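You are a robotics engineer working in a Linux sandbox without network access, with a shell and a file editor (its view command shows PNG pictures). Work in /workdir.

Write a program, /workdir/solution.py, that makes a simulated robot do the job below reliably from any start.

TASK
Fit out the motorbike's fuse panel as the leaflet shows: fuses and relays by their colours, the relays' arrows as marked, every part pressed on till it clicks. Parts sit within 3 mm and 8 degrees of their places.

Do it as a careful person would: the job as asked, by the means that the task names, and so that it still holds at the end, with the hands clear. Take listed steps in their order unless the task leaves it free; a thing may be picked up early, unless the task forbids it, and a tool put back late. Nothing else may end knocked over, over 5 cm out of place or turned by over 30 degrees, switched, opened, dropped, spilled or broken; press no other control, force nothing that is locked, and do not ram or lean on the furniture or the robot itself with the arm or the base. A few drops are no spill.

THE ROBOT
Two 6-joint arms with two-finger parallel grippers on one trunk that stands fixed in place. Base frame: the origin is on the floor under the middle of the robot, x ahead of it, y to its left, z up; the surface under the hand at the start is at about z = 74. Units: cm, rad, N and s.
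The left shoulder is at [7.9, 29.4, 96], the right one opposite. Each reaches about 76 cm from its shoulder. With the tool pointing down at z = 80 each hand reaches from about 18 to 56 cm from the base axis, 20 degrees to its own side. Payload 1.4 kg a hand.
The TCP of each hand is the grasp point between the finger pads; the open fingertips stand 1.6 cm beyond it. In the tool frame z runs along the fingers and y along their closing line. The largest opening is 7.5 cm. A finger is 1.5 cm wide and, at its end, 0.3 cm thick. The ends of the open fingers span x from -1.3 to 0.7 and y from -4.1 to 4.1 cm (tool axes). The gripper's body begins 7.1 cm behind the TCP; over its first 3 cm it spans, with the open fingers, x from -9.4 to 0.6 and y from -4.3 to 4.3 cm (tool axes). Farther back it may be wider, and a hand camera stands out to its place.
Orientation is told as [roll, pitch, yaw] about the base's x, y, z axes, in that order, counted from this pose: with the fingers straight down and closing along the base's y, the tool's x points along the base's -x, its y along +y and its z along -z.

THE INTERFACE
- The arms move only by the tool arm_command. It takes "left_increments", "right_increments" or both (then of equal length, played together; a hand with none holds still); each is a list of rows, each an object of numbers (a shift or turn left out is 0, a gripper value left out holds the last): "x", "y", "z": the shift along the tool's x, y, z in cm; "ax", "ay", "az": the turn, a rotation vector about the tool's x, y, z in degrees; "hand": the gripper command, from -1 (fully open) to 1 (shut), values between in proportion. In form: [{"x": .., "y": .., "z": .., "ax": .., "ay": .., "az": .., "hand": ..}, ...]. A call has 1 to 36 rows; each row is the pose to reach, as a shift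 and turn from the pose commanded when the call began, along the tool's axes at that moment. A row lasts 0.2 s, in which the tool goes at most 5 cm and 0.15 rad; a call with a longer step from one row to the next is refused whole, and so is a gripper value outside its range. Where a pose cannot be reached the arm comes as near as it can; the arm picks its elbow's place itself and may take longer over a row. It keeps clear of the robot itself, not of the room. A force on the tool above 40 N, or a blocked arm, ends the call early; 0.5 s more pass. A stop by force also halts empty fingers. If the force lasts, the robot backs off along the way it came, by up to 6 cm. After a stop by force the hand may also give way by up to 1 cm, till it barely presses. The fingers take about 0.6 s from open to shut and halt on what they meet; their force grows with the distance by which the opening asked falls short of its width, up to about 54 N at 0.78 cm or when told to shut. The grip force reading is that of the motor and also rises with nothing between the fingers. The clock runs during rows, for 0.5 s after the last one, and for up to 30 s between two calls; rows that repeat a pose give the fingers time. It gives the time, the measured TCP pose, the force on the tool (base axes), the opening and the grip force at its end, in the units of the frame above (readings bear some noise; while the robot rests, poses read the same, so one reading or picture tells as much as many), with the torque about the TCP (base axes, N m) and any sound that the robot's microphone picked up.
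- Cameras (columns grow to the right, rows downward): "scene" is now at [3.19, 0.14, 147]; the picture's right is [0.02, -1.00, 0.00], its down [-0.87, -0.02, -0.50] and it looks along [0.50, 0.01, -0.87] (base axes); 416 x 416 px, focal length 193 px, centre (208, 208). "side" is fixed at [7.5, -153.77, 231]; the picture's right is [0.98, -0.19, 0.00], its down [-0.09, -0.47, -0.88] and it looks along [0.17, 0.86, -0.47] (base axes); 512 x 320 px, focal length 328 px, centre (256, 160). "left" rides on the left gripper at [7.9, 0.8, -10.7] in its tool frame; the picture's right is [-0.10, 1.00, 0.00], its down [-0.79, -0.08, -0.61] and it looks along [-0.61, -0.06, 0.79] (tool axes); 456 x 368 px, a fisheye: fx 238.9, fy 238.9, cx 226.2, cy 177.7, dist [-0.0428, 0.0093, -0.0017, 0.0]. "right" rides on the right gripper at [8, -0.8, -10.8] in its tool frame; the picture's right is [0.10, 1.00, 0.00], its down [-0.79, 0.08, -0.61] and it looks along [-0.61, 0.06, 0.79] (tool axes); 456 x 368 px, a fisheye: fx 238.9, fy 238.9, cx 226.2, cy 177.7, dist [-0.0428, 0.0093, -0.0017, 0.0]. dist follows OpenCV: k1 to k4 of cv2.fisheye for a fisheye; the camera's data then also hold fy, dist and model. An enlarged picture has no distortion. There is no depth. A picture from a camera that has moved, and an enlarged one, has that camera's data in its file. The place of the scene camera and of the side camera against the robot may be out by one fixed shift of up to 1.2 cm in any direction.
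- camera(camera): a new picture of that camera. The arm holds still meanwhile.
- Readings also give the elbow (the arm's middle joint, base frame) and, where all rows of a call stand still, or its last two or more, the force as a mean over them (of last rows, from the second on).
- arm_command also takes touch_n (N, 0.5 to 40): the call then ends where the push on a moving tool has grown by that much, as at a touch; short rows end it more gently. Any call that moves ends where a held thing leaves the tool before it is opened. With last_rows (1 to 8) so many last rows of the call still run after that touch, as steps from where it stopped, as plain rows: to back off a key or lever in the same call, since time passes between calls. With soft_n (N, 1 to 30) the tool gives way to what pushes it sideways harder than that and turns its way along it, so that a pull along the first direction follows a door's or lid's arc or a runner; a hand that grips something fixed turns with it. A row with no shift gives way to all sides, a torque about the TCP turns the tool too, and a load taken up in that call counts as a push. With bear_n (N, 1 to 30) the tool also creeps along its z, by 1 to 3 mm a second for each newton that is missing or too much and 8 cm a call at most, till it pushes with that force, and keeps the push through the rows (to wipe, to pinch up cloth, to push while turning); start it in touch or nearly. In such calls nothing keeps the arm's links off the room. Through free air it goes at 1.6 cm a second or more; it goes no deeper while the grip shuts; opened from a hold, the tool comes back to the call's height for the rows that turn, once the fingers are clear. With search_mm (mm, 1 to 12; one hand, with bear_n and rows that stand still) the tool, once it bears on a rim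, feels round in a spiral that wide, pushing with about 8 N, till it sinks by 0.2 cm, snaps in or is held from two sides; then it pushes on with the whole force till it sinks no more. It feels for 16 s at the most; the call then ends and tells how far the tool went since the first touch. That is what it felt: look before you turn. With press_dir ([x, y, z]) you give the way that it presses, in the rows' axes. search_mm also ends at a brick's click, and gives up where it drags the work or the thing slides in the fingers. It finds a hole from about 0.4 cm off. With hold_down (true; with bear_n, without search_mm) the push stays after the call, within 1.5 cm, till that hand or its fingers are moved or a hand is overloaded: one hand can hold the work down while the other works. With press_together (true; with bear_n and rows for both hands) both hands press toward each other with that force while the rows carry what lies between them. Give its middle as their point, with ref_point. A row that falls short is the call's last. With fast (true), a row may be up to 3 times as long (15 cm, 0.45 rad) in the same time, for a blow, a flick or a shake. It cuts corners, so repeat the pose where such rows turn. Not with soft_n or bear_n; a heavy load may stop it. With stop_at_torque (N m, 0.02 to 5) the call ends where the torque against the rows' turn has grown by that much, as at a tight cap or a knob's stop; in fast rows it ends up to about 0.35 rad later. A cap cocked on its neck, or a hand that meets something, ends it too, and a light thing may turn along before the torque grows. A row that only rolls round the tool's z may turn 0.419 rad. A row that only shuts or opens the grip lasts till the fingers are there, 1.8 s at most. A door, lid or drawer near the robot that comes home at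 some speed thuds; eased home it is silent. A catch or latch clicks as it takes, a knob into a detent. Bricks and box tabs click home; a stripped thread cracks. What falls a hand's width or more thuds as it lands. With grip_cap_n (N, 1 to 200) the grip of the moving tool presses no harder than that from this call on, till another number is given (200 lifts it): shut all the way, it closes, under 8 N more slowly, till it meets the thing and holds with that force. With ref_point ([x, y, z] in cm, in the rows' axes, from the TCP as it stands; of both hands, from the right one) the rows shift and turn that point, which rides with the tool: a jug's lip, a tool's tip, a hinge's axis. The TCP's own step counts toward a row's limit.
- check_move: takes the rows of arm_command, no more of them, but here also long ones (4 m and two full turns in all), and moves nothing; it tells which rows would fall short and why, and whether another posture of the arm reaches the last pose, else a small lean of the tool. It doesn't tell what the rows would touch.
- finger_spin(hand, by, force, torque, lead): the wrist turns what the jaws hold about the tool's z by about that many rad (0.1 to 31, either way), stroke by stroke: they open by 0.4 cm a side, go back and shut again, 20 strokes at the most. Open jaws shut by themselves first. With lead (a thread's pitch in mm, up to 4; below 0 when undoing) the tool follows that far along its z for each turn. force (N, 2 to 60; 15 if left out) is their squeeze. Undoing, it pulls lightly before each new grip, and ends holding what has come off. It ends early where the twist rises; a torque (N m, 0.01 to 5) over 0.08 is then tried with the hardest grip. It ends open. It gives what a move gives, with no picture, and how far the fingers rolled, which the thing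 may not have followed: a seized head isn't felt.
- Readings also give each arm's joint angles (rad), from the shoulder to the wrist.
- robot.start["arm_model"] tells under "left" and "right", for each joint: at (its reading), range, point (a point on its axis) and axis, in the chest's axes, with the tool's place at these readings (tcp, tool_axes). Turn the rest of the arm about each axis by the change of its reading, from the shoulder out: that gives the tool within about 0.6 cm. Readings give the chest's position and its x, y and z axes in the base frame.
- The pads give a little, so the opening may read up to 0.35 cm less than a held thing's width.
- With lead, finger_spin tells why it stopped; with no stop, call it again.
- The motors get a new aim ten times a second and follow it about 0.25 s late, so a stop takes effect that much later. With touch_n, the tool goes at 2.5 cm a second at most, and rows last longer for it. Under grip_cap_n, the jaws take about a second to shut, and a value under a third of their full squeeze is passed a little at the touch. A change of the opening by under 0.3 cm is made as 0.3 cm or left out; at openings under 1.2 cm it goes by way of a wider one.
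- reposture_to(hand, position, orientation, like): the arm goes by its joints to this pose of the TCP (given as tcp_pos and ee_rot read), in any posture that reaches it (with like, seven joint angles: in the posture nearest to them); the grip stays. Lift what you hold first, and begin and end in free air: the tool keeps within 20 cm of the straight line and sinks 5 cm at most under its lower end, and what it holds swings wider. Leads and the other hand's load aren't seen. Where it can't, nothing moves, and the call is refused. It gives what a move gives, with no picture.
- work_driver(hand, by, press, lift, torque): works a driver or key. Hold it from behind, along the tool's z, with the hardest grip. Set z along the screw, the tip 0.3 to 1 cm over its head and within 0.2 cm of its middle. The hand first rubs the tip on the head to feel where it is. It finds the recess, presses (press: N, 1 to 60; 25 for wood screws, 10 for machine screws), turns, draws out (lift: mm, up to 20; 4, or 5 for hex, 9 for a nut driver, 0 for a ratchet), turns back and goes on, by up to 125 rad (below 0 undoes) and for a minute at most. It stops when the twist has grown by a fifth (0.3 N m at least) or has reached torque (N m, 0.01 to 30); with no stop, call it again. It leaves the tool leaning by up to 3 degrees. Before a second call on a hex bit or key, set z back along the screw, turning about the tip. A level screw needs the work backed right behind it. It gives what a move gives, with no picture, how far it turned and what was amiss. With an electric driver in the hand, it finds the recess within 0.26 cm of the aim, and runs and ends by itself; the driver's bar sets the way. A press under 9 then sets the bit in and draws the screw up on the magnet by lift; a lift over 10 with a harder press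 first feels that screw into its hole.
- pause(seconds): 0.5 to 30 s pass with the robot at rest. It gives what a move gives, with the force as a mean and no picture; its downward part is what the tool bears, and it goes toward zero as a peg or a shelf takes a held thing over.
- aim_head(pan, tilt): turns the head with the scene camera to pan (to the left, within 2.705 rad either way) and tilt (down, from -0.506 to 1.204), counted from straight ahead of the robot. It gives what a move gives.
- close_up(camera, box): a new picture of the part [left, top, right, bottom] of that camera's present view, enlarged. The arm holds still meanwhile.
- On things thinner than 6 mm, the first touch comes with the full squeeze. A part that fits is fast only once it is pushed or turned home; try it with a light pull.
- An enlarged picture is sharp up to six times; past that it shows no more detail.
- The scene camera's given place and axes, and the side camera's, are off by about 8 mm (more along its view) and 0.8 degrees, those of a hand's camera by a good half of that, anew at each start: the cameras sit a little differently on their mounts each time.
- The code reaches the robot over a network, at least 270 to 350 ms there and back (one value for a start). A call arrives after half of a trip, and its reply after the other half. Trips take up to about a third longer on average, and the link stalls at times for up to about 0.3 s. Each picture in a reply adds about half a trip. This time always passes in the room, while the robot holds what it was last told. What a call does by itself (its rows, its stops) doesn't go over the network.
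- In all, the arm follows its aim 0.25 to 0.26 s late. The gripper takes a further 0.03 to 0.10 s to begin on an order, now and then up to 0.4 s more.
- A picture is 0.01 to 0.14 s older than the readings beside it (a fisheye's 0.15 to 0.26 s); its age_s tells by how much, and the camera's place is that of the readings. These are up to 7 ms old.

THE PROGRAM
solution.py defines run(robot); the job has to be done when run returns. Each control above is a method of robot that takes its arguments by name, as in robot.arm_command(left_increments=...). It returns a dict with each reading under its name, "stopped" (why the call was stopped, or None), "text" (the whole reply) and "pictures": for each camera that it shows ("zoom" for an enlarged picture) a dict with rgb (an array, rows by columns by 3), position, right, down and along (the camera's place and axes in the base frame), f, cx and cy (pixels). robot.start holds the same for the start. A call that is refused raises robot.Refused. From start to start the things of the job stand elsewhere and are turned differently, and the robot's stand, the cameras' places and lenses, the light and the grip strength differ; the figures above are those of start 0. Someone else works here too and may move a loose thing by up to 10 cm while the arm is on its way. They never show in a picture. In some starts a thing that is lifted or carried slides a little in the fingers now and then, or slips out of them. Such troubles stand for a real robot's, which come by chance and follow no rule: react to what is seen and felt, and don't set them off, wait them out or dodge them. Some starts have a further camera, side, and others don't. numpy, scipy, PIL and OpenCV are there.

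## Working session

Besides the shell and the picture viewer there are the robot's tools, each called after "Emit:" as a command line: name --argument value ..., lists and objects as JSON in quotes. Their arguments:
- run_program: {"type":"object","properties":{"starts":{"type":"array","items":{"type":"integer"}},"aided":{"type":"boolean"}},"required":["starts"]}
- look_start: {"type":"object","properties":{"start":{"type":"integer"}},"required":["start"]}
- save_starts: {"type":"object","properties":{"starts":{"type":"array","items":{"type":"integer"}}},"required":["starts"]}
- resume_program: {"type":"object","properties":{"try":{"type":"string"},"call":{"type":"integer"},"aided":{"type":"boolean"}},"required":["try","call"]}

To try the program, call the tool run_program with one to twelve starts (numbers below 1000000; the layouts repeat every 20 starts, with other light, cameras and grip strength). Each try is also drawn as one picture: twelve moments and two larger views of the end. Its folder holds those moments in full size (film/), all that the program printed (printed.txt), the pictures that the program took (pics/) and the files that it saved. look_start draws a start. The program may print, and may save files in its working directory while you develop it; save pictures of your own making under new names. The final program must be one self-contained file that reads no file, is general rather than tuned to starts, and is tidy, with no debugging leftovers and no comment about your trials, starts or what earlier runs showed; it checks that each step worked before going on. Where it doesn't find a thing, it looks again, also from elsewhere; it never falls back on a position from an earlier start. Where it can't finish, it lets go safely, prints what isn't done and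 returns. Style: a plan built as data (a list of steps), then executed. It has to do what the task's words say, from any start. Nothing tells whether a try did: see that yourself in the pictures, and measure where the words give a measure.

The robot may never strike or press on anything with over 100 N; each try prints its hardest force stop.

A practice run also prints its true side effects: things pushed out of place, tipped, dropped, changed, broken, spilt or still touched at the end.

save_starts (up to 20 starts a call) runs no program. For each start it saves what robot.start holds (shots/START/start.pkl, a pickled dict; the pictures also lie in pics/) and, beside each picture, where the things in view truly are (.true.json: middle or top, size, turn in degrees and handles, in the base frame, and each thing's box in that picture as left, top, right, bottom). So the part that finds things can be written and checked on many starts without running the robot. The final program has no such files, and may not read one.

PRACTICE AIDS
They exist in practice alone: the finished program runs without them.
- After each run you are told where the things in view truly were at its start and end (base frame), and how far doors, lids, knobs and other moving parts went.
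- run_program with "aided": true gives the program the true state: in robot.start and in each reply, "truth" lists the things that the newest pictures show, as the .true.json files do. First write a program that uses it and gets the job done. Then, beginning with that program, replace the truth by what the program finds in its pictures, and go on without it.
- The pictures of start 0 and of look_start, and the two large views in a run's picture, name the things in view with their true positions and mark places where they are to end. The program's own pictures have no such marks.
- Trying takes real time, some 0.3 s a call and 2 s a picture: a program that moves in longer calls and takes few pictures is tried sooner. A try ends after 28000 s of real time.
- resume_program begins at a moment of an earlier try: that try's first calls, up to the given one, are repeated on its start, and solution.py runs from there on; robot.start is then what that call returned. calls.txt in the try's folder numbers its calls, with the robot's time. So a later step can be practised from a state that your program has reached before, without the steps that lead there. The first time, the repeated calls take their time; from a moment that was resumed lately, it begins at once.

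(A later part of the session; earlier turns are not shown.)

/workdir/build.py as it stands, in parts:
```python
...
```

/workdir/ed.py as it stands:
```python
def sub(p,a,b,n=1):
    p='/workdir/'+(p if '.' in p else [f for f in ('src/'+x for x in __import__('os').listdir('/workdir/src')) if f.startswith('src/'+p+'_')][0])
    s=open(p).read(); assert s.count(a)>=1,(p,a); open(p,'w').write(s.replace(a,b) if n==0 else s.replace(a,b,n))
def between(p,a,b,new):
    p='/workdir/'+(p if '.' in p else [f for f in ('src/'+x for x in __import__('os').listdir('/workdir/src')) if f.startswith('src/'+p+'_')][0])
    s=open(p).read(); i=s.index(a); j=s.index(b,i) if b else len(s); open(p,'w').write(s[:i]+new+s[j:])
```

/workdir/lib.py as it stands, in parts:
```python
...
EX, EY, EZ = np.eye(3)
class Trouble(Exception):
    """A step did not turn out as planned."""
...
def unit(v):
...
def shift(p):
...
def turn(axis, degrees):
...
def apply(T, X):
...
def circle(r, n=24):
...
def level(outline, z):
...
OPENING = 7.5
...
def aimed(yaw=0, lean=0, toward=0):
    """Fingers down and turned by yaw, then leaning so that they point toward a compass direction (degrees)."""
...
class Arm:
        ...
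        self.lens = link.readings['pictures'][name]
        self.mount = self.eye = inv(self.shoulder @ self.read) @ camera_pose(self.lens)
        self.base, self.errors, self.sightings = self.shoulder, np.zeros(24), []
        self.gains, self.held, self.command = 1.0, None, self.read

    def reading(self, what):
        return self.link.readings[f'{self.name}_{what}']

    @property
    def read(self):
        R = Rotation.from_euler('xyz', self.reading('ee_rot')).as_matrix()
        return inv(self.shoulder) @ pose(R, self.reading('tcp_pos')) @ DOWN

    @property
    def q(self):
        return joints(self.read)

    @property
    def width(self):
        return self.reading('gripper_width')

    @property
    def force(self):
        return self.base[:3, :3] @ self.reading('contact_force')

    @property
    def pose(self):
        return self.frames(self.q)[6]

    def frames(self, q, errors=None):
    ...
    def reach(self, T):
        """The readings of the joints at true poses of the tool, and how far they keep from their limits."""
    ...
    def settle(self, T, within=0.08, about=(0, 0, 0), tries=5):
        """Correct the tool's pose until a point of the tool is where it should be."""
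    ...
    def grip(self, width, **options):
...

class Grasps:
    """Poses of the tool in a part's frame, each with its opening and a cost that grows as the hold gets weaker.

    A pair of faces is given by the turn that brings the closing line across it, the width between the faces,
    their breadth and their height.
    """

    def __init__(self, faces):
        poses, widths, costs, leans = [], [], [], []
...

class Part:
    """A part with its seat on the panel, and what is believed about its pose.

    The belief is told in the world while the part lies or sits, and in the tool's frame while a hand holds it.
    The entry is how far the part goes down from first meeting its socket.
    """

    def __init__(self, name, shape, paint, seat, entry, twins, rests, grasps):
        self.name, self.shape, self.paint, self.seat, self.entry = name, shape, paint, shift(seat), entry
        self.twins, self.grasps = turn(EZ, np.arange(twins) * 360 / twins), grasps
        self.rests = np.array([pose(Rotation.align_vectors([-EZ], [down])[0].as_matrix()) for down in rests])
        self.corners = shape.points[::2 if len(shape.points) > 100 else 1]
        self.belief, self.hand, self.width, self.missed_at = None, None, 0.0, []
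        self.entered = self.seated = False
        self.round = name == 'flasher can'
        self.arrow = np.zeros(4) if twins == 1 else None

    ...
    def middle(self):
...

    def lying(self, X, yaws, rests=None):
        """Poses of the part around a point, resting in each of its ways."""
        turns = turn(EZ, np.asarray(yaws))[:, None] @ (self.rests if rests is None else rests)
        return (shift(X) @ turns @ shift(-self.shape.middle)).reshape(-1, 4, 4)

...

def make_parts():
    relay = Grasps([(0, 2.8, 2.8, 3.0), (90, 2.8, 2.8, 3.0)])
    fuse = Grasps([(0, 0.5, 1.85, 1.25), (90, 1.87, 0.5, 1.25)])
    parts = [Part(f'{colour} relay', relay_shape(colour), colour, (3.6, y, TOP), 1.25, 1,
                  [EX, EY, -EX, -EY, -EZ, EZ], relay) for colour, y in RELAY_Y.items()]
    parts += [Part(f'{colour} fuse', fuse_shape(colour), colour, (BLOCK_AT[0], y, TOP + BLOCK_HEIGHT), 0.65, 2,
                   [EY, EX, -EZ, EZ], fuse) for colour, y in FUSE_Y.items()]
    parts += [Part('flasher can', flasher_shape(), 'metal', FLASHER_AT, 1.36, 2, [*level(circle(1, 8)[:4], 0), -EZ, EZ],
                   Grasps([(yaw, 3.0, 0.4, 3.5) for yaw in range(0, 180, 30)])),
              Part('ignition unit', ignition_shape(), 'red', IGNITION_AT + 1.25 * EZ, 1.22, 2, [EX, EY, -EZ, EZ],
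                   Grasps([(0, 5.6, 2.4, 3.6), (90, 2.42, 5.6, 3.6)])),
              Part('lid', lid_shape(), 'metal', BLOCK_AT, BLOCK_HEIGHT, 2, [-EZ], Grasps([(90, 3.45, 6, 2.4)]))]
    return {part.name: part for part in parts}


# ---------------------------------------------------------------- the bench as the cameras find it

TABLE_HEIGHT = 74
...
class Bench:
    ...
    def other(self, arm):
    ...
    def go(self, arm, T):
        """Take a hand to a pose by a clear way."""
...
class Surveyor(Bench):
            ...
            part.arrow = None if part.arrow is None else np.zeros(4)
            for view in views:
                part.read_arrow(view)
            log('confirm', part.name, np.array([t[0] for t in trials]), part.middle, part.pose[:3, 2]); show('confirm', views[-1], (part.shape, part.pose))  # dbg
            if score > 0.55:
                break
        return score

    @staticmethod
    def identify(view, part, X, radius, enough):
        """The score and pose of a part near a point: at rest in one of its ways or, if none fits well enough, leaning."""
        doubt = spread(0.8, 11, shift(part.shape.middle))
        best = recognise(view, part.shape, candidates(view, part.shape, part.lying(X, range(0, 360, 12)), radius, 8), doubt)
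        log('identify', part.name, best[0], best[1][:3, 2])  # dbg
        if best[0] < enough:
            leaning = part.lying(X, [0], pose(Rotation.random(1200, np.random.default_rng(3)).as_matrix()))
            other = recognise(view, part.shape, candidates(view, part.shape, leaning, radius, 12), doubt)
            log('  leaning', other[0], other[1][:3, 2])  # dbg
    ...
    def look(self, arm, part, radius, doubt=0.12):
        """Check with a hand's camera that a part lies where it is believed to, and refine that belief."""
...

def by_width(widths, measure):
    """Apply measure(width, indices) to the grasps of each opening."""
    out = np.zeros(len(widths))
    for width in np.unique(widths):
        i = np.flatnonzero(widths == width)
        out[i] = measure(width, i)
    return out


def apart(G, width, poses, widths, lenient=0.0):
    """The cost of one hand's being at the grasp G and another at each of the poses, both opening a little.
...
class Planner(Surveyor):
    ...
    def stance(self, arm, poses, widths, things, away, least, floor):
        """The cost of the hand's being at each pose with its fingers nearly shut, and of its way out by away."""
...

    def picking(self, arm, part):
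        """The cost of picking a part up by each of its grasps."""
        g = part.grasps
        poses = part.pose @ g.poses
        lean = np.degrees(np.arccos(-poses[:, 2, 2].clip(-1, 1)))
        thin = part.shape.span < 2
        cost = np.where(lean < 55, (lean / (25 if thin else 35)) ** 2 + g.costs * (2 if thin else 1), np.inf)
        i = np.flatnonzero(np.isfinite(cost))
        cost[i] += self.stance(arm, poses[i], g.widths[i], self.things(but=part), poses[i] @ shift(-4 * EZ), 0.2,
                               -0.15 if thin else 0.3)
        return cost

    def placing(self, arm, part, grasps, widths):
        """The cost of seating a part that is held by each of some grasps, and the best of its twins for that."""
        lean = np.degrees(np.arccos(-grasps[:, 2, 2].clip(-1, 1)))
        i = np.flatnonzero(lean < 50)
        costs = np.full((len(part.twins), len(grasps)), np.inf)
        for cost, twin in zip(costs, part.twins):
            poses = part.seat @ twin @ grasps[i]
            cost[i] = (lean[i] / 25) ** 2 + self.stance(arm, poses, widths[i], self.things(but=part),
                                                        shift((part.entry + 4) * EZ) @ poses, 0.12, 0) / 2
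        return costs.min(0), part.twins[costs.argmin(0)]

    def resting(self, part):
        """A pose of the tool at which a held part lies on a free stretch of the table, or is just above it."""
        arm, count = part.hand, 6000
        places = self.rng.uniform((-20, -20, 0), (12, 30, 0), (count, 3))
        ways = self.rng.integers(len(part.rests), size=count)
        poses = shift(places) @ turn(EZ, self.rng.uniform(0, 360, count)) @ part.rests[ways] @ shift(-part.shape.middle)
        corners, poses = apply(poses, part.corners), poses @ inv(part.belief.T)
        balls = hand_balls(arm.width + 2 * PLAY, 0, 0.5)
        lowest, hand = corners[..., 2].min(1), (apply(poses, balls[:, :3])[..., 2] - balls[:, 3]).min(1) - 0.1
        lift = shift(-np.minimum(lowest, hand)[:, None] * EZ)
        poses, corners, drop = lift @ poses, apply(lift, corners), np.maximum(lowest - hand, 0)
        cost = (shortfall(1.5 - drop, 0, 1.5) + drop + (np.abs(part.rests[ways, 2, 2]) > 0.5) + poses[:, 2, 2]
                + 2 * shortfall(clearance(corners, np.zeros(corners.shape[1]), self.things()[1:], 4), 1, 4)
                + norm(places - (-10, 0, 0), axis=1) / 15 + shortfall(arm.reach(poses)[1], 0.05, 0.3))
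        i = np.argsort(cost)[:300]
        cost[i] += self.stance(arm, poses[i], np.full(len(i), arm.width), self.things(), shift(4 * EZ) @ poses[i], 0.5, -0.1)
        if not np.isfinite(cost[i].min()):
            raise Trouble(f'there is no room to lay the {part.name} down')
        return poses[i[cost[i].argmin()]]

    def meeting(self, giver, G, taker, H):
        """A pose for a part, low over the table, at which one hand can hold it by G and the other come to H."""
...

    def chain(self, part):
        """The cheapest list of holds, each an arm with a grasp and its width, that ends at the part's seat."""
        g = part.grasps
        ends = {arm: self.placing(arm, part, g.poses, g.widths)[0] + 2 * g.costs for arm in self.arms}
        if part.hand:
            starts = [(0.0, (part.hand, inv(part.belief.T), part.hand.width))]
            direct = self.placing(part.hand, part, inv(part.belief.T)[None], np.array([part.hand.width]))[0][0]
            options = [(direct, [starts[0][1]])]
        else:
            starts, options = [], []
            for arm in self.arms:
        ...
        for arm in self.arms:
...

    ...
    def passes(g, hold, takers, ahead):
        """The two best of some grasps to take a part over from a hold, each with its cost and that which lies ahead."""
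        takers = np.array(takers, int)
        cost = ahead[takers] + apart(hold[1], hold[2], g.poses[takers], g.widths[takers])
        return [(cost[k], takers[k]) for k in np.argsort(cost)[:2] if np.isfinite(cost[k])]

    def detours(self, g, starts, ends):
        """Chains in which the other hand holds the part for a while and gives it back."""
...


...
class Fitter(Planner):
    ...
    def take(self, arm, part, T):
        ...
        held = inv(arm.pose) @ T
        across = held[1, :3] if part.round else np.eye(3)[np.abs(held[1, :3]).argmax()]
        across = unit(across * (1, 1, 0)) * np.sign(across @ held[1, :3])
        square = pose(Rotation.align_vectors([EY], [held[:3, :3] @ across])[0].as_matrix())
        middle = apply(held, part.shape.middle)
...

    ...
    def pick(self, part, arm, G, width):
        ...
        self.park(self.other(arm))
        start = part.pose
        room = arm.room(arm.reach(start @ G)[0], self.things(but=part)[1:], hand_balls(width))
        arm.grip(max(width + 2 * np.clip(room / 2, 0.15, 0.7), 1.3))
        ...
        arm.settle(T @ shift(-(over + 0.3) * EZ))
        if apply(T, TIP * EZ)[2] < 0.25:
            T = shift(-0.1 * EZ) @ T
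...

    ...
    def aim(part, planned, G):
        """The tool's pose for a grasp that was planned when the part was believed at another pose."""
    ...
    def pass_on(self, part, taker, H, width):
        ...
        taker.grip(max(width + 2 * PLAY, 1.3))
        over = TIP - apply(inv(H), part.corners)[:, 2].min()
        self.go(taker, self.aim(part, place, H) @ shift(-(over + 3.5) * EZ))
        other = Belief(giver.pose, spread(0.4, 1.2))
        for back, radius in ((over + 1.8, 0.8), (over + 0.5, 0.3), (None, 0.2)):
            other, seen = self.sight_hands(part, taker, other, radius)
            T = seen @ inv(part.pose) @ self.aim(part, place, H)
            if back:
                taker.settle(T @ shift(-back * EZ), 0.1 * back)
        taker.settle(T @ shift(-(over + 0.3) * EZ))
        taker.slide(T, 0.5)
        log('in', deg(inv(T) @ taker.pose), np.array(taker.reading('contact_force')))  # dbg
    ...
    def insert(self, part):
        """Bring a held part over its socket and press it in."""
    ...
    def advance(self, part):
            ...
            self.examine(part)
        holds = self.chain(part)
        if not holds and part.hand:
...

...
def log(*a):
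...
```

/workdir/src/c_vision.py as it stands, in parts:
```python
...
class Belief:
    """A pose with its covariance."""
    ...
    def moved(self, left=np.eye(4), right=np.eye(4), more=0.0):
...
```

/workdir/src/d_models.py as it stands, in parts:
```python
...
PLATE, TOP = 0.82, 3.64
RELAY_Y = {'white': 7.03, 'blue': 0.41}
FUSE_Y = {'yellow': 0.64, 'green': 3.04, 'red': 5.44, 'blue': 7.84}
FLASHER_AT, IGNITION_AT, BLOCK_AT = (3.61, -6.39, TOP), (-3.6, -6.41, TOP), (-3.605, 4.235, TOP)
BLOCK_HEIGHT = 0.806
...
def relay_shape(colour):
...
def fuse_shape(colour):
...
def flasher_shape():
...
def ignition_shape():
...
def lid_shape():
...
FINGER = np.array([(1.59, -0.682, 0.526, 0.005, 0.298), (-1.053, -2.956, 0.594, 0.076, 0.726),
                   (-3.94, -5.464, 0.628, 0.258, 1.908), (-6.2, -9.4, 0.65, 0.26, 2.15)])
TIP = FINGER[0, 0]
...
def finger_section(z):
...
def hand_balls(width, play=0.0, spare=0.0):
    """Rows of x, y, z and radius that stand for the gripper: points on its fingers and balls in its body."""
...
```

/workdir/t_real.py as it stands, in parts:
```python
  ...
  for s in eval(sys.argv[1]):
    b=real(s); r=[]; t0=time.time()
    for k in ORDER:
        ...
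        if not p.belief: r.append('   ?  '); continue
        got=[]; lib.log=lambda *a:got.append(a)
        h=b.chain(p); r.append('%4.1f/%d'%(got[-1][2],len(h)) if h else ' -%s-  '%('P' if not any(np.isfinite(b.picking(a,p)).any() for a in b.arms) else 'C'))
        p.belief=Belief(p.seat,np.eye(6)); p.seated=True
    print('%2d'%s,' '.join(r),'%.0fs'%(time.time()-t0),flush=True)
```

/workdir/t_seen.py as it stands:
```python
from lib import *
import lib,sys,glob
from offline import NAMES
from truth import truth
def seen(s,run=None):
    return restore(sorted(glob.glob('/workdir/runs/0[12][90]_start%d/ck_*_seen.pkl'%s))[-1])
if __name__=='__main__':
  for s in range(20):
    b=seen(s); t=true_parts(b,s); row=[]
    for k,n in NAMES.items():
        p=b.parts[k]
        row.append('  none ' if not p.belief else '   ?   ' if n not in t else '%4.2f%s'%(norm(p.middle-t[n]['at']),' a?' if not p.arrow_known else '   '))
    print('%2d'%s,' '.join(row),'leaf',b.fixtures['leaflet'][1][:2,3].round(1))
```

View /tmp/m.png

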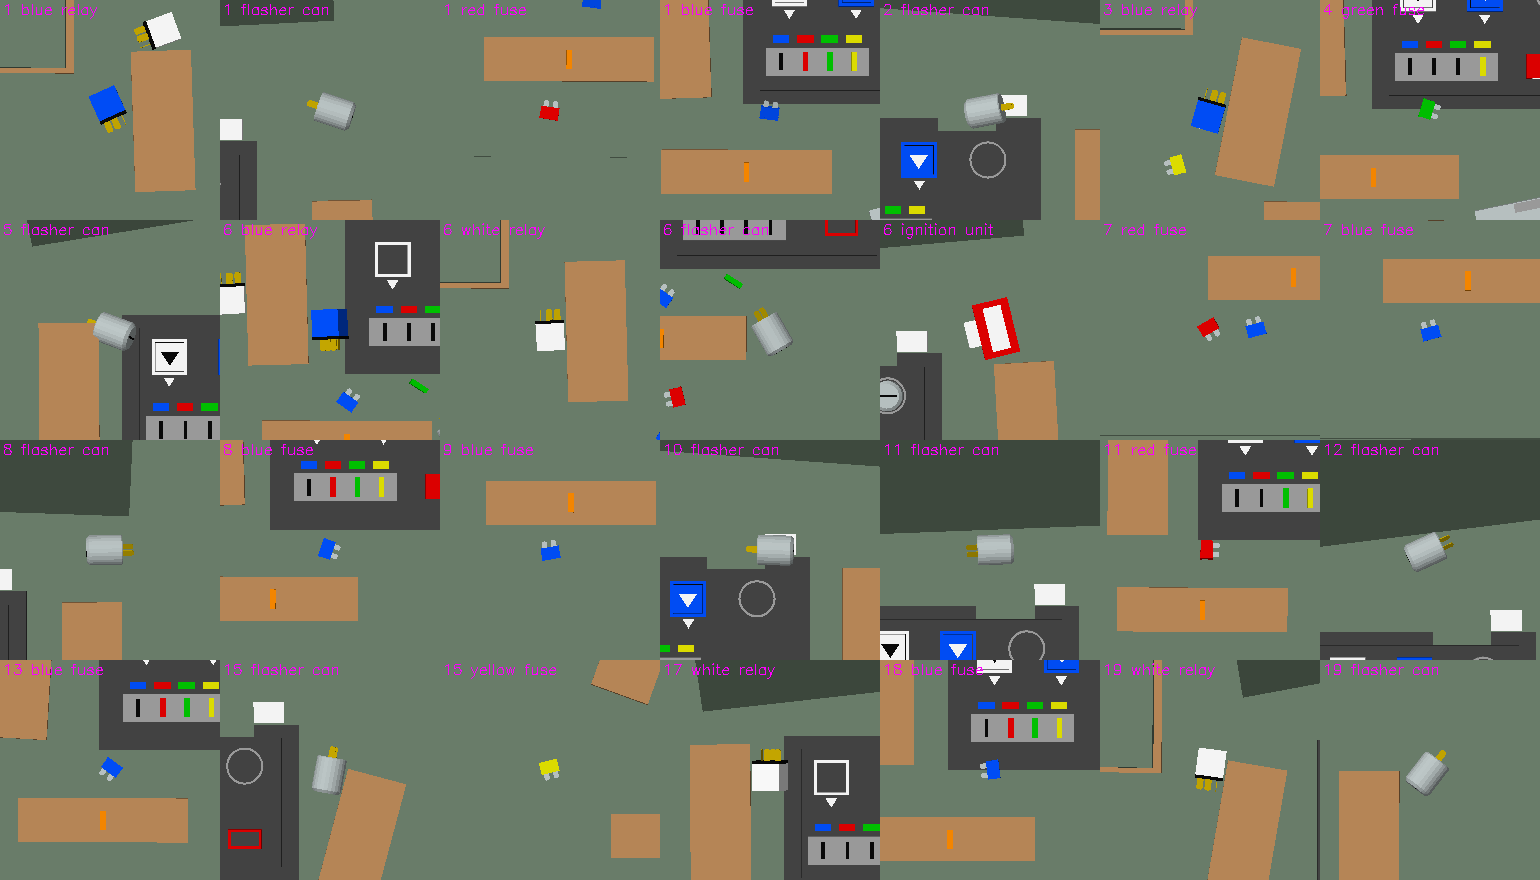

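```bash
cd /workdir && cat > /tmp/e.py <<'EOF'
import sys; sys.path.insert(0,'/workdir')
from ed import *
between('f',"class Grasps:","class Part:",'''def sides(yaw, width, breadth, height):
    """A pair of a part's side faces: their middle frame, their width apart and size, points on them, and a cost."""
    points = np.array(list(itertools.product(np.linspace(-0.5, 0.5, 13), [0], np.linspace(-0.5, 0.5, 13))))
    size = breadth, height, breadth if breadth > 0.45 else width
    return shift(height / 2 * EZ) @ turn(EZ, yaw), width, size, points * (breadth, 0, height), 0.0


def ends(shape, breadth, height):
    """A part's top and the tips of its blades, or the end of its plug, as a pair of faces."""
    tips = shape.points[shape.points[:, 2] < shape.low[2] + 0.01]
    points = tips[:, [0, 2, 1]] * (1, 0, 1) if len(tips) > 4 else sides(0, 0, breadth, height)[3]
    return shift(shape.middle[2] * EZ) @ turn(EX, 90), shape.high[2] - shape.low[2], (breadth, height, breadth), points, 1.0


class Grasps:
    """Poses of the tool in a part's frame, each with its opening and a cost that grows as the hold gets weaker.

    A way to grasp is a row of six: the number of a pair of faces, the lean about the closing line, how deep and how
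    far aside the fingers take hold as shares of the faces, and the two angles by which they are askew.
    """

    def __init__(self, *faces):
        self.faces = [(frame @ turn(EZ, flip), *rest) for frame, *rest in faces for flip in (0, 180)]
        ways = np.array(list(itertools.product(range(len(self.faces)), range(-180, 180, 15), (0.35, 0.5, 0.7, 0.92),
                                               np.linspace(-0.48, 0.48, 7), [0], [0])))
        self.firmest = [self.hold(face, ways[ways[:, 0] == k])[1].max() for k, face in enumerate(self.faces)]
        self.ways = ways[np.isfinite(self.at(ways)[2])]
        self.poses, self.widths, self.costs = self.at(self.ways)

    @staticmethod
    def hold(face, ways):
        """The poses for some ways on one pair of faces, how widely the pads bear, and how far from the middle."""
        frame, width, (breadth, height, reach), points, _ = face
        _, lean, depth, aside, roll, yaw = ways.T
        c, s = np.abs(np.cos(np.radians(lean))), np.abs(np.sin(np.radians(lean)))
        tip = np.c_[aside * (c * breadth + s * height) - FINGER[0, 1:3].mean(), 0 * c,
                    (depth - 0.5) * (c * height + s * reach) - TIP]
        G, pad = aimed(lean=lean) @ turn(EX, roll) @ turn(EZ, yaw) @ shift(tip), True
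        for side in (-0.5, 0.5):
            x, _, z = np.moveaxis(apply(inv(G), points + side * width * EY), -1, 0)
            a, b, _, _ = finger_section(z)
            pad &= (x > a) & (x < b) & (z < TIP) & (z > TIP - 2.6)
        share = pad / np.maximum(pad.sum(1, keepdims=True), 1)
        centre = share @ points
        return frame @ G, (share * norm(points - centre[:, None], axis=2)).sum(1), np.abs(centre[:, 0])

    def at(self, ways):
        poses, widths, costs = np.zeros((len(ways), 4, 4)), np.zeros(len(ways)), np.zeros(len(ways))
        for k in np.unique(ways[:, 0]).astype(int):
            i, face = ways[:, 0] == k, self.faces[k]
            poses[i], firm, off = self.hold(face, ways[i])
            firm /= self.firmest[k]
            widths[i], costs[i] = face[1], np.where(firm > 0.45, face[4] + 0.4 * off - np.log(firm + 1e-6), np.inf)
        return poses, widths, costs + (ways[:, 4:] ** 2).sum(1) / 150

    def best(self, cost, count):
        """The indices of the cheapest grasps, with few alike among them."""
        kinds = self.ways[:, :2] @ (360, 1)
        order = np.lexsort((cost, kinds))
        rank = np.arange(len(order)) - np.searchsorted(kinds[order], kinds[order])
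        order = order[np.argsort(cost[order] + 0.15 * rank)][:count]
        return order[np.isfinite(cost[order])]


''')
between('f',"def make_parts():",None,'''def make_parts():
    can, unit_shape = flasher_shape(), ignition_shape()
    relay = Grasps(sides(0, 2.8, 2.8, 3.0), sides(90, 2.8, 2.8, 3.0), ends(relay_shape('blue'), 2.6, 2.6))
    fuse = Grasps(sides(0, 0.5, 1.85, 1.25), sides(90, 1.87, 0.5, 1.25), ends(fuse_shape('blue'), 1.2, 0.6))
    parts = [Part(f'{colour} relay', relay_shape(colour), colour, (3.6, y, TOP), 1.25, 1,
                  [EX, EY, -EX, -EY, -EZ, EZ], relay) for colour, y in RELAY_Y.items()]
    parts += [Part(f'{colour} fuse', fuse_shape(colour), colour, (BLOCK_AT[0], y, TOP + BLOCK_HEIGHT), 0.65, 2,
                   [EY, EX, -EZ, EZ], fuse) for colour, y in FUSE_Y.items()]
    parts += [Part('flasher can', can, 'metal', FLASHER_AT, 1.36, 2, [*level(circle(1, 8)[:4], 0), -EZ, EZ],
                   Grasps(*(sides(yaw, 3.0, 0.4, 3.3) for yaw in range(0, 180, 30)), ends(can, 2.2, 2.2))),
              Part('ignition unit', unit_shape, 'red', IGNITION_AT + 1.25 * EZ, 1.22, 2, [EX, EY, -EZ, EZ],
                   Grasps(sides(0, 5.6, 2.4, 3.6), sides(90, 2.42, 5.6, 3.6), ends(unit_shape, 1.2, 2.6))),
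              Part('lid', lid_shape(), 'metal', BLOCK_AT, BLOCK_HEIGHT, 2, [-EZ], Grasps(sides(90, 3.45, 6, 2.4)))]
    return {part.name: part for part in parts}


''')
sub('f',"    def lying(self",'''    @property
    def thin(self):
        return self.shape.span < 2

    def opening(self, G):
        """How wide the fingers must be to pass over the part at a grasp."""
        return 2 * np.abs(apply(inv(G), self.corners)[..., 1]).max(-1)

    def before(self, G, gap):
        """The step back from a grasp that leaves a gap between the fingertips and the part."""
        overlap = np.minimum(TIP - apply(inv(G), self.corners)[..., 2].min(-1), 3.2)
        return shift(-(overlap + gap)[..., None] * EZ)

    def lying(self''')
sub('f',"self.corners = shape.points[::2 if len(shape.points) > 100 else 1]","self.corners = np.unique(shape.points.round(3), axis=0)")
between('i',"    def picking(self","    def placing(self",'''    def picking(self, arm, part):
        """The cost of picking a part up by each of its grasps."""
        g = part.grasps
        poses = part.pose @ g.poses
        lean = leaning(poses)
        cost = np.where(lean < 55, (lean / (25 if part.thin else 35)) ** 2 + g.costs * (1 + part.thin), np.inf)
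        i = np.flatnonzero(np.isfinite(cost))
        cost[i] += self.stance(arm, poses[i], g.widths[i], self.things(but=part), poses[i] @ part.before(g.poses[i], 2.5),
                               0.2, -0.15 if part.thin else 0.3)
        return cost

    def awkward(self, part):
        """A hold that gets a part out of a tight place, with less room and the fingers askew if need be, or None."""
        g, things, options = part.grasps, self.things(but=part), []
        for arm in self.arms:
            ways = g.ways
            for size in (1, 1, 0.7, 0.5, 0.3, 0.15, 0):
                G, widths, cost = g.at(ways)
                poses = part.pose @ G
                (q, margin), (back, margin2) = arm.reach(poses), arm.reach(poses @ part.before(G, 2.5))
                slack = 5 * np.minimum(margin, margin2) - 0.1
                cost = cost * (1 + part.thin) + (leaning(poses) / 40) ** 2 + np.where(leaning(poses) < 70, 0, np.inf)
                i = np.argsort(cost - 20 * np.minimum(slack, 0.2))[:700]
                opening = np.ceil(5 * part.opening(G[i]) - 0.4) / 5
                for angles, others, more in ((q, things[:1], 0.45 if part.thin else 0.2), (q, things[1:], 0),
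                                             ((2 * q + back) / 3, things[1:], 0.05), (back, things[1:], -0.1)):
                    gap = by_width(opening, lambda width, k: arm.room(angles[i[k]], others, hand_balls(width, 0, 0.3)))
                    slack[i] = np.minimum(slack[i], gap + more - 9 * (opening > OPENING - 0.6))
                cost += 20 * np.clip(0.45 - slack, 0, 0.5) ** 2 - 20 * np.minimum(slack - 0.05, 0)
                i = i[np.argsort(cost[i])][:25]
                steps = self.rng.normal(size=(25, 24, 6)) * size * (0, 10, 0.1, 0.1, 7, 7) * (np.arange(24) > 0)[:, None]
                ways = (ways[i, None] + steps).reshape(-1, 6)
            k = i[0]
            log('awkward', arm.name, cost[k], slack[k], ways[0], leaning(poses[k]))  # dbg
            options += [(cost[k], (arm, G[k], widths[k]))] if slack[k] > 0 and np.isfinite(cost[k]) else []
        return min(options, key=lambda option: option[0], default=(0, None))[1]

''')
sub('i',"        lean = np.degrees(np.arccos(-grasps[:, 2, 2].clip(-1, 1)))\n","        lean = leaning(grasps)\n")
sub('i',"def by_width(",'''def leaning(poses):
    """By how many degrees the fingers point away from straight down."""
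    return np.degrees(np.arccos(-poses[..., 2, 2].clip(-1, 1)))


def by_width(''')
sub('i','''        """A pose of the tool at which a held part lies on a free stretch of the table, or is just above it."""''',
'''        """A pose of the tool that lays a held part on a free stretch of the table, from where it can be fitted."""''')
sub('i',"""        if not np.isfinite(cost[i].min()):
            raise Trouble(f'there is no room to lay the {part.name} down')
        return poses[i[cost[i].argmin()]]
""","""        options, held = [], part.belief
        for k in [k for k in i[np.argsort(cost[i])] if np.isfinite(cost[k])][:40:4]:
            part.hand, part.belief = None, held.moved(left=poses[k])
            options.append((cost[k] + min(self.chain(part)[0], 20), k))
            part.hand, part.belief = arm, held
            if options[-1][0] < cost[k] + 6:
                break
        if not options:
            raise Trouble(f'there is no room to lay the {part.name} down')
        log('resting', part.name, np.array(options).T[0], (poses[min(options)[1]] @ held.T)[:3, 2:].T.ravel(), drop[min(options)[1]])  # dbg
        return poses[min(options)[1]]
""")
between('i',"    def chain(self","    @staticmethod\n    def passes",'''    def chain(self, part, breadth=1):
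        """The cost and the list of the cheapest holds, each an arm with a grasp and its width, that lead to the seat."""
        g = part.grasps
        last = {arm: self.placing(arm, part, g.poses, g.widths)[0] + 2 * g.costs for arm in self.arms}
        if part.hand:
            starts = [(0.0, (part.hand, inv(part.belief.T), part.hand.width))]
            direct = self.placing(part.hand, part, inv(part.belief.T)[None], np.array([part.hand.width]))[0][0]
            options = [(direct, [starts[0][1]])]
        else:
            starts, options = [], []
            for arm in self.arms:
                cost = self.picking(arm, part)
                k = np.argmin(cost + last[arm])
                options.append((cost[k] + last[arm][k] - g.costs[k], [g.by(arm, k)]))
                starts += [(cost[k], g.by(arm, k)) for k in g.best(cost, 45 * breadth)]
        for arm in self.arms:
            takers = g.best(last[arm], 150 * breadth if part.hand else 40 * breadth)
            options += [(cost + total, [hold, g.by(arm, k)]) for cost, hold in starts if hold[0] is not arm
                        for total, k in self.passes(g, hold, takers, last[arm])]
        if min(cost for cost, _ in options) > 5:
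            options += self.detours(g, starts, last, breadth)
        options.sort(key=lambda option: option[0])
        for cost, holds in options[:14 * breadth]:
            if np.isfinite(cost) and all(self.meeting(a[0], a[1], b[0], b[1]) is not None for a, b in zip(holds, holds[1:])):
                log('chain', part.name, cost, [(h[0].name, (np.round(h[1][:3, 2], 1) + 0).tolist(), (np.round(h[1][:3, 1], 1) + 0).tolist(), np.round(apply(h[1], (0.11, 0, TIP)), 1).tolist()) for h in holds])  # dbg
                return cost, holds
        return np.inf, []

''')
sub('i',"        takers = np.array(takers, int)\n","")
between('i',"    def detours(self",None,'''    def detours(self, g, starts, last, breadth):
        """Chains in which the other hand holds the part for a while and gives it back."""
        options, middles = [], np.flatnonzero(g.ways[:, 1] % (90 if breadth == 1 else 45) == 0)
        for arm in self.arms:
            sources = [start for start in starts if start[1][0] is arm][:25 * breadth]
            ahead, then = np.full(len(g.poses), np.inf), np.zeros(len(g.poses), int)
            for k in g.best(last[arm], 16 * breadth) if sources else []:
                cost = last[arm][k] + apart(g.poses[k], g.widths[k], g.poses[middles], g.widths[middles]) + g.costs[middles]
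                better = cost < ahead[middles]
                ahead[middles[better]], then[middles[better]] = cost[better], k
            takers = g.best(ahead, 80 * breadth)
            options += [(cost + total, [hold, g.by(self.other(arm), k), g.by(arm, then[k])])
                        for cost, hold in sources for total, k in self.passes(g, hold, takers, ahead)]
        return options

    def holds(self, part):
        """The holds by which to go on with a part; a lone first one if it has to be got into the open, or none."""
        cost, holds = self.chain(part)
        if cost > 8:
            cost, holds = min((cost, holds), self.chain(part, 3), key=lambda chain: chain[0])
        if not holds and not part.hand:
            return [hold for hold in [self.awkward(part)] if hold]
        return holds


''')
sub('f',"    def best(self, cost","    def by(self, arm, k):\n        return arm, self.poses[k], self.widths[k]\n\n    def best(self, cost")
sub('j',"holds = self.chain(part)","holds = self.holds(part)")
between('j',"        start = part.pose\n        room =","        if apply(T, TIP * EZ)[2] < 0.25",'''        start, opening = part.pose, part.opening(G)
        room = arm.room(arm.reach(start @ G)[0], self.things(but=part)[1:], hand_balls(opening))
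        arm.grip(max(opening + 2 * np.clip(room / 2, 0.15, 0.7), 1.3))
        self.go(arm, start @ G @ part.before(G, 2.5))
        for gap, radius, within in ((2.5, 0.7, 0.3), (0.6, 0.3, 0.08)):
            arm.settle(self.aim(part, start, G) @ part.before(G, gap), within)
            self.look(arm, part, radius)
        T = self.aim(part, start, G)
        arm.settle(T @ part.before(G, 0.3))
''')
sub('j',"""        over = TIP - apply(inv(H), part.corners)[:, 2].min()
        self.go(taker, self.aim(part, place, H) @ shift(-(over + 3.5) * EZ))""","""        self.go(taker, self.aim(part, place, H) @ part.before(H, 3.5))""")
sub('j',"for back, radius in ((over + 1.8, 0.8), (over + 0.5, 0.3), (None, 0.2)):","for gap, radius in ((1.8, 0.8), (0.5, 0.3), (0.3, 0.2)):")
sub('j',"""            if back:
                taker.settle(T @ shift(-back * EZ), 0.1 * back)
        taker.settle(T @ shift(-(over + 0.3) * EZ))
""","""            taker.settle(T @ part.before(H, gap), 0.25 * gap)
""")
sub('j',"""        across = held[1, :3] if part.round else np.eye(3)[np.abs(held[1, :3]).argmax()]
        across = unit(across * (1, 1, 0)) * np.sign(across @ held[1, :3])
""","""        across = np.eye(3)[np.abs(held[1, :3]).argmax()] * np.sign(held[1, :3])
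        if part.round and not across[2]:
            across = unit(held[1, :3] * (1, 1, 0))
""")
EOF
python3 /tmp/e.py && python3 build.py && python3 - <<'EOF'
s=open('/workdir/t_real.py').read()
s=s[:s.index("        got=[]")]+'''        got=[]; lib.log=lambda *a:got.append(a)
        h=b.holds(p); aw=[g for g in got if g[0]=='awkward']; ch=[g[2] for g in got if g[0]=='chain']
        r.append('%4.1f/%d%s'%(min(ch),len(h),'e' if abs(h[0][1][2,1])>.7 else ' ') if ch else ' A%4.1f '%min(a[2] for a in aw) if h else ' ----  ')
        if aw: notes.append('   %s: '%k+' ; '.join('%.1f slack %.2f %s lean %.0f'%(a[2],a[3],a[4].round(1),a[5]) for a in aw if a[2]<12))
        p.belief=Belief(p.seat,np.eye(6)); p.seated=True
    print('%2d'%s,' '.join(r),'%.0fs'%(time.time()-t0),*['\\n'+n for n in notes],flush=True)
'''
open('/workdir/t_real.py','w').write(s.replace("r=[]; t0","r=[]; notes=[]; t0"))
EOF
export OMP_NUM_THREADS=1 OPENBLAS_NUM_THREADS=1; (python3 t_real.py "range(0,10)" > /tmp/two0.txt 2>&1 &  python3 t_real.py "range(10,20)" > /tmp/two1.txt 2>&1; wait); cat /tmp/two0.txt /tmp/two1.txt | sed -E 's/  +/  /g'
```

```text
2027 lines
 0  6.0/2  6.7/3e  5.7/2e  2.5/2  4.5/2  5.1/2  6.7/2  5.1/2  3.8/1  16s
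 1  6.2/3e  6.0/3  4.6/2  2.2/2  5.1/2  4.5/2  A 0.4  9.0/3  1.3/1  23s 
  red fuse: 0.4 slack 0.40 [  3.  -97.8  0.5  0.1  0.4  -0.6] lean 10
 2  5.3/3  6.2/3e  A 3.3  2.5/2  7.7/3  7.4/2e  7.2/3e  4.2/2  1.1/1  38s 
  flasher can: 3.3 slack 0.11 [  7.  -82.7  0.7  -0.3  -0.1  -0.8] lean 19 ; 6.7 slack 0.04 [  5.  -137.7  0.5  -0.2  11.  11.2] lean 36
 3  6.6/3e  5.6/3  5.6/2e  2.3/2  6.7/2  6.7/2  7.7/3  7.8/3  1.2/1  21s
 4  5.8/3  6.1/3  4.3/2  2.5/2  7.3/3  A 4.2  7.7/2  7.7/3  1.1/1  27s 
  green fuse: 4.2 slack 0.11 [  3.  -99.9  0.5  -0.4  -5.4  1.6] lean 13 ; 6.0 slack 0.08 [  2.  117.4  0.4  0.1  7.1  -7.3] lean 30
 5  6.5/2  6.6/2  A 1.3  2.7/2  4.6/2  5.1/2  7.6/2  5.6/2  1.5/1  24s 
  flasher can: 1.3 slack 0.40 [ 9.  87.1  0.6 -0.2  2.8 -1.5] lean 27 ; 3.3 slack 0.18 [  8.  -44.8  0.5  0.2  2.5  3.6] lean 39
 6  8.2/2e  9.8/3e  8.0/3e  6.2/3e  5.5/2  4.7/1  5.5/2  6.5/2  4.0/1  17s
 7  5.8/2  5.6/3  4.3/2  2.8/2  4.6/2  4.2/2  7.6/3e  7.7/2e  1.1/1  28s
 8  6.6/1  7.3/3  9.4/2e  3.0/2  7.9/3  6.1/2  7.8/3  8.0/2  1.3/1  14s
 9  5.9/3  6.2/3  5.4/2  1.0/1  7.4/3  8.3/3  7.5/3  7.8/3  1.7/1  34s
10  6.7/2  6.8/3  A 2.6  4.1/2  5.5/2  5.9/2  5.5/2  7.3/2  2.9/1  24s 
  flasher can: 3.8 slack 0.21 [13.  44.6  0.6 -0.  -0.  1.8] lean 45 ; 2.6 slack 0.25 [13.  24.5  0.6 -0.1 -1.4  1.5] lean 25
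11  6.4/3  8.2/3  A 1.6  3.1/2  6.7/2  6.4/2  12.6/3e  4.5/2  1.2/1  31s 
  flasher can: 1.6 slack 0.40 [  5.  -114.7  0.6  -0.  4.3  7.2] lean 30 ; 2.0 slack 0.38 [ 4.  74.9  0.6 -0.2 -9.  -3.9] lean 28
12  6.0/3  2.0/1  A 1.7  3.3/2  6.3/2  4.5/2  7.9/3  5.7/2  1.7/1  21s 
  flasher can: 1.7 slack 0.45 [  9.  -59.5  0.5  0.3  0.5  0.1] lean 37 ; 3.2 slack 0.37 [  9.  -92.7  0.7  0.4 -13.6  2.6] lean 40
13  2.0/1  6.2/3  6.2/2  1.1/1  8.0/3  5.8/2  7.3/3  8.5/3  1.4/1  23s
14  5.9/3  6.2/3  5.7/2  1.3/1  6.3/2  4.6/2  7.8/3  7.3/3e  1.3/1  31s
15  5.9/2  6.1/2  6.6/3e  2.4/2  5.8/2  7.9/3  6.8/2  4.6/2  1.2/1  16s
16  7.1/2  9.9/3  7.8/2  4.0/2  7.2/2  4.9/2  7.3/3  8.4/3  1.5/1  25s
17  5.7/3  6.5/3e  5.4/2  3.0/2  7.3/2  5.6/2  7.0/3  7.5/3  1.7/1  23s
18  5.0/2  5.3/3  4.6/2  2.3/2  4.5/2  4.3/2  6.5/2  A 3.2  2.4/1  22s 
  blue fuse: 7.3 slack 0.00 [  3.  -112.4  0.5  -0.4  5.9  -1.4] lean 25 ; 3.2 slack 0.34 [  4.  -14.7  0.6  0.1  -0.8  6.6] lean 16
19  6.0/2  A 1.6  8.6/3e  4.5/3  5.5/2  5.5/2  5.5/2  2.8/1  3.8/1  23s 
  white relay: 1.6 slack 0.34 [  2.  109.5  0.9  -0.5  -1.4  -4.7] lean 19
```

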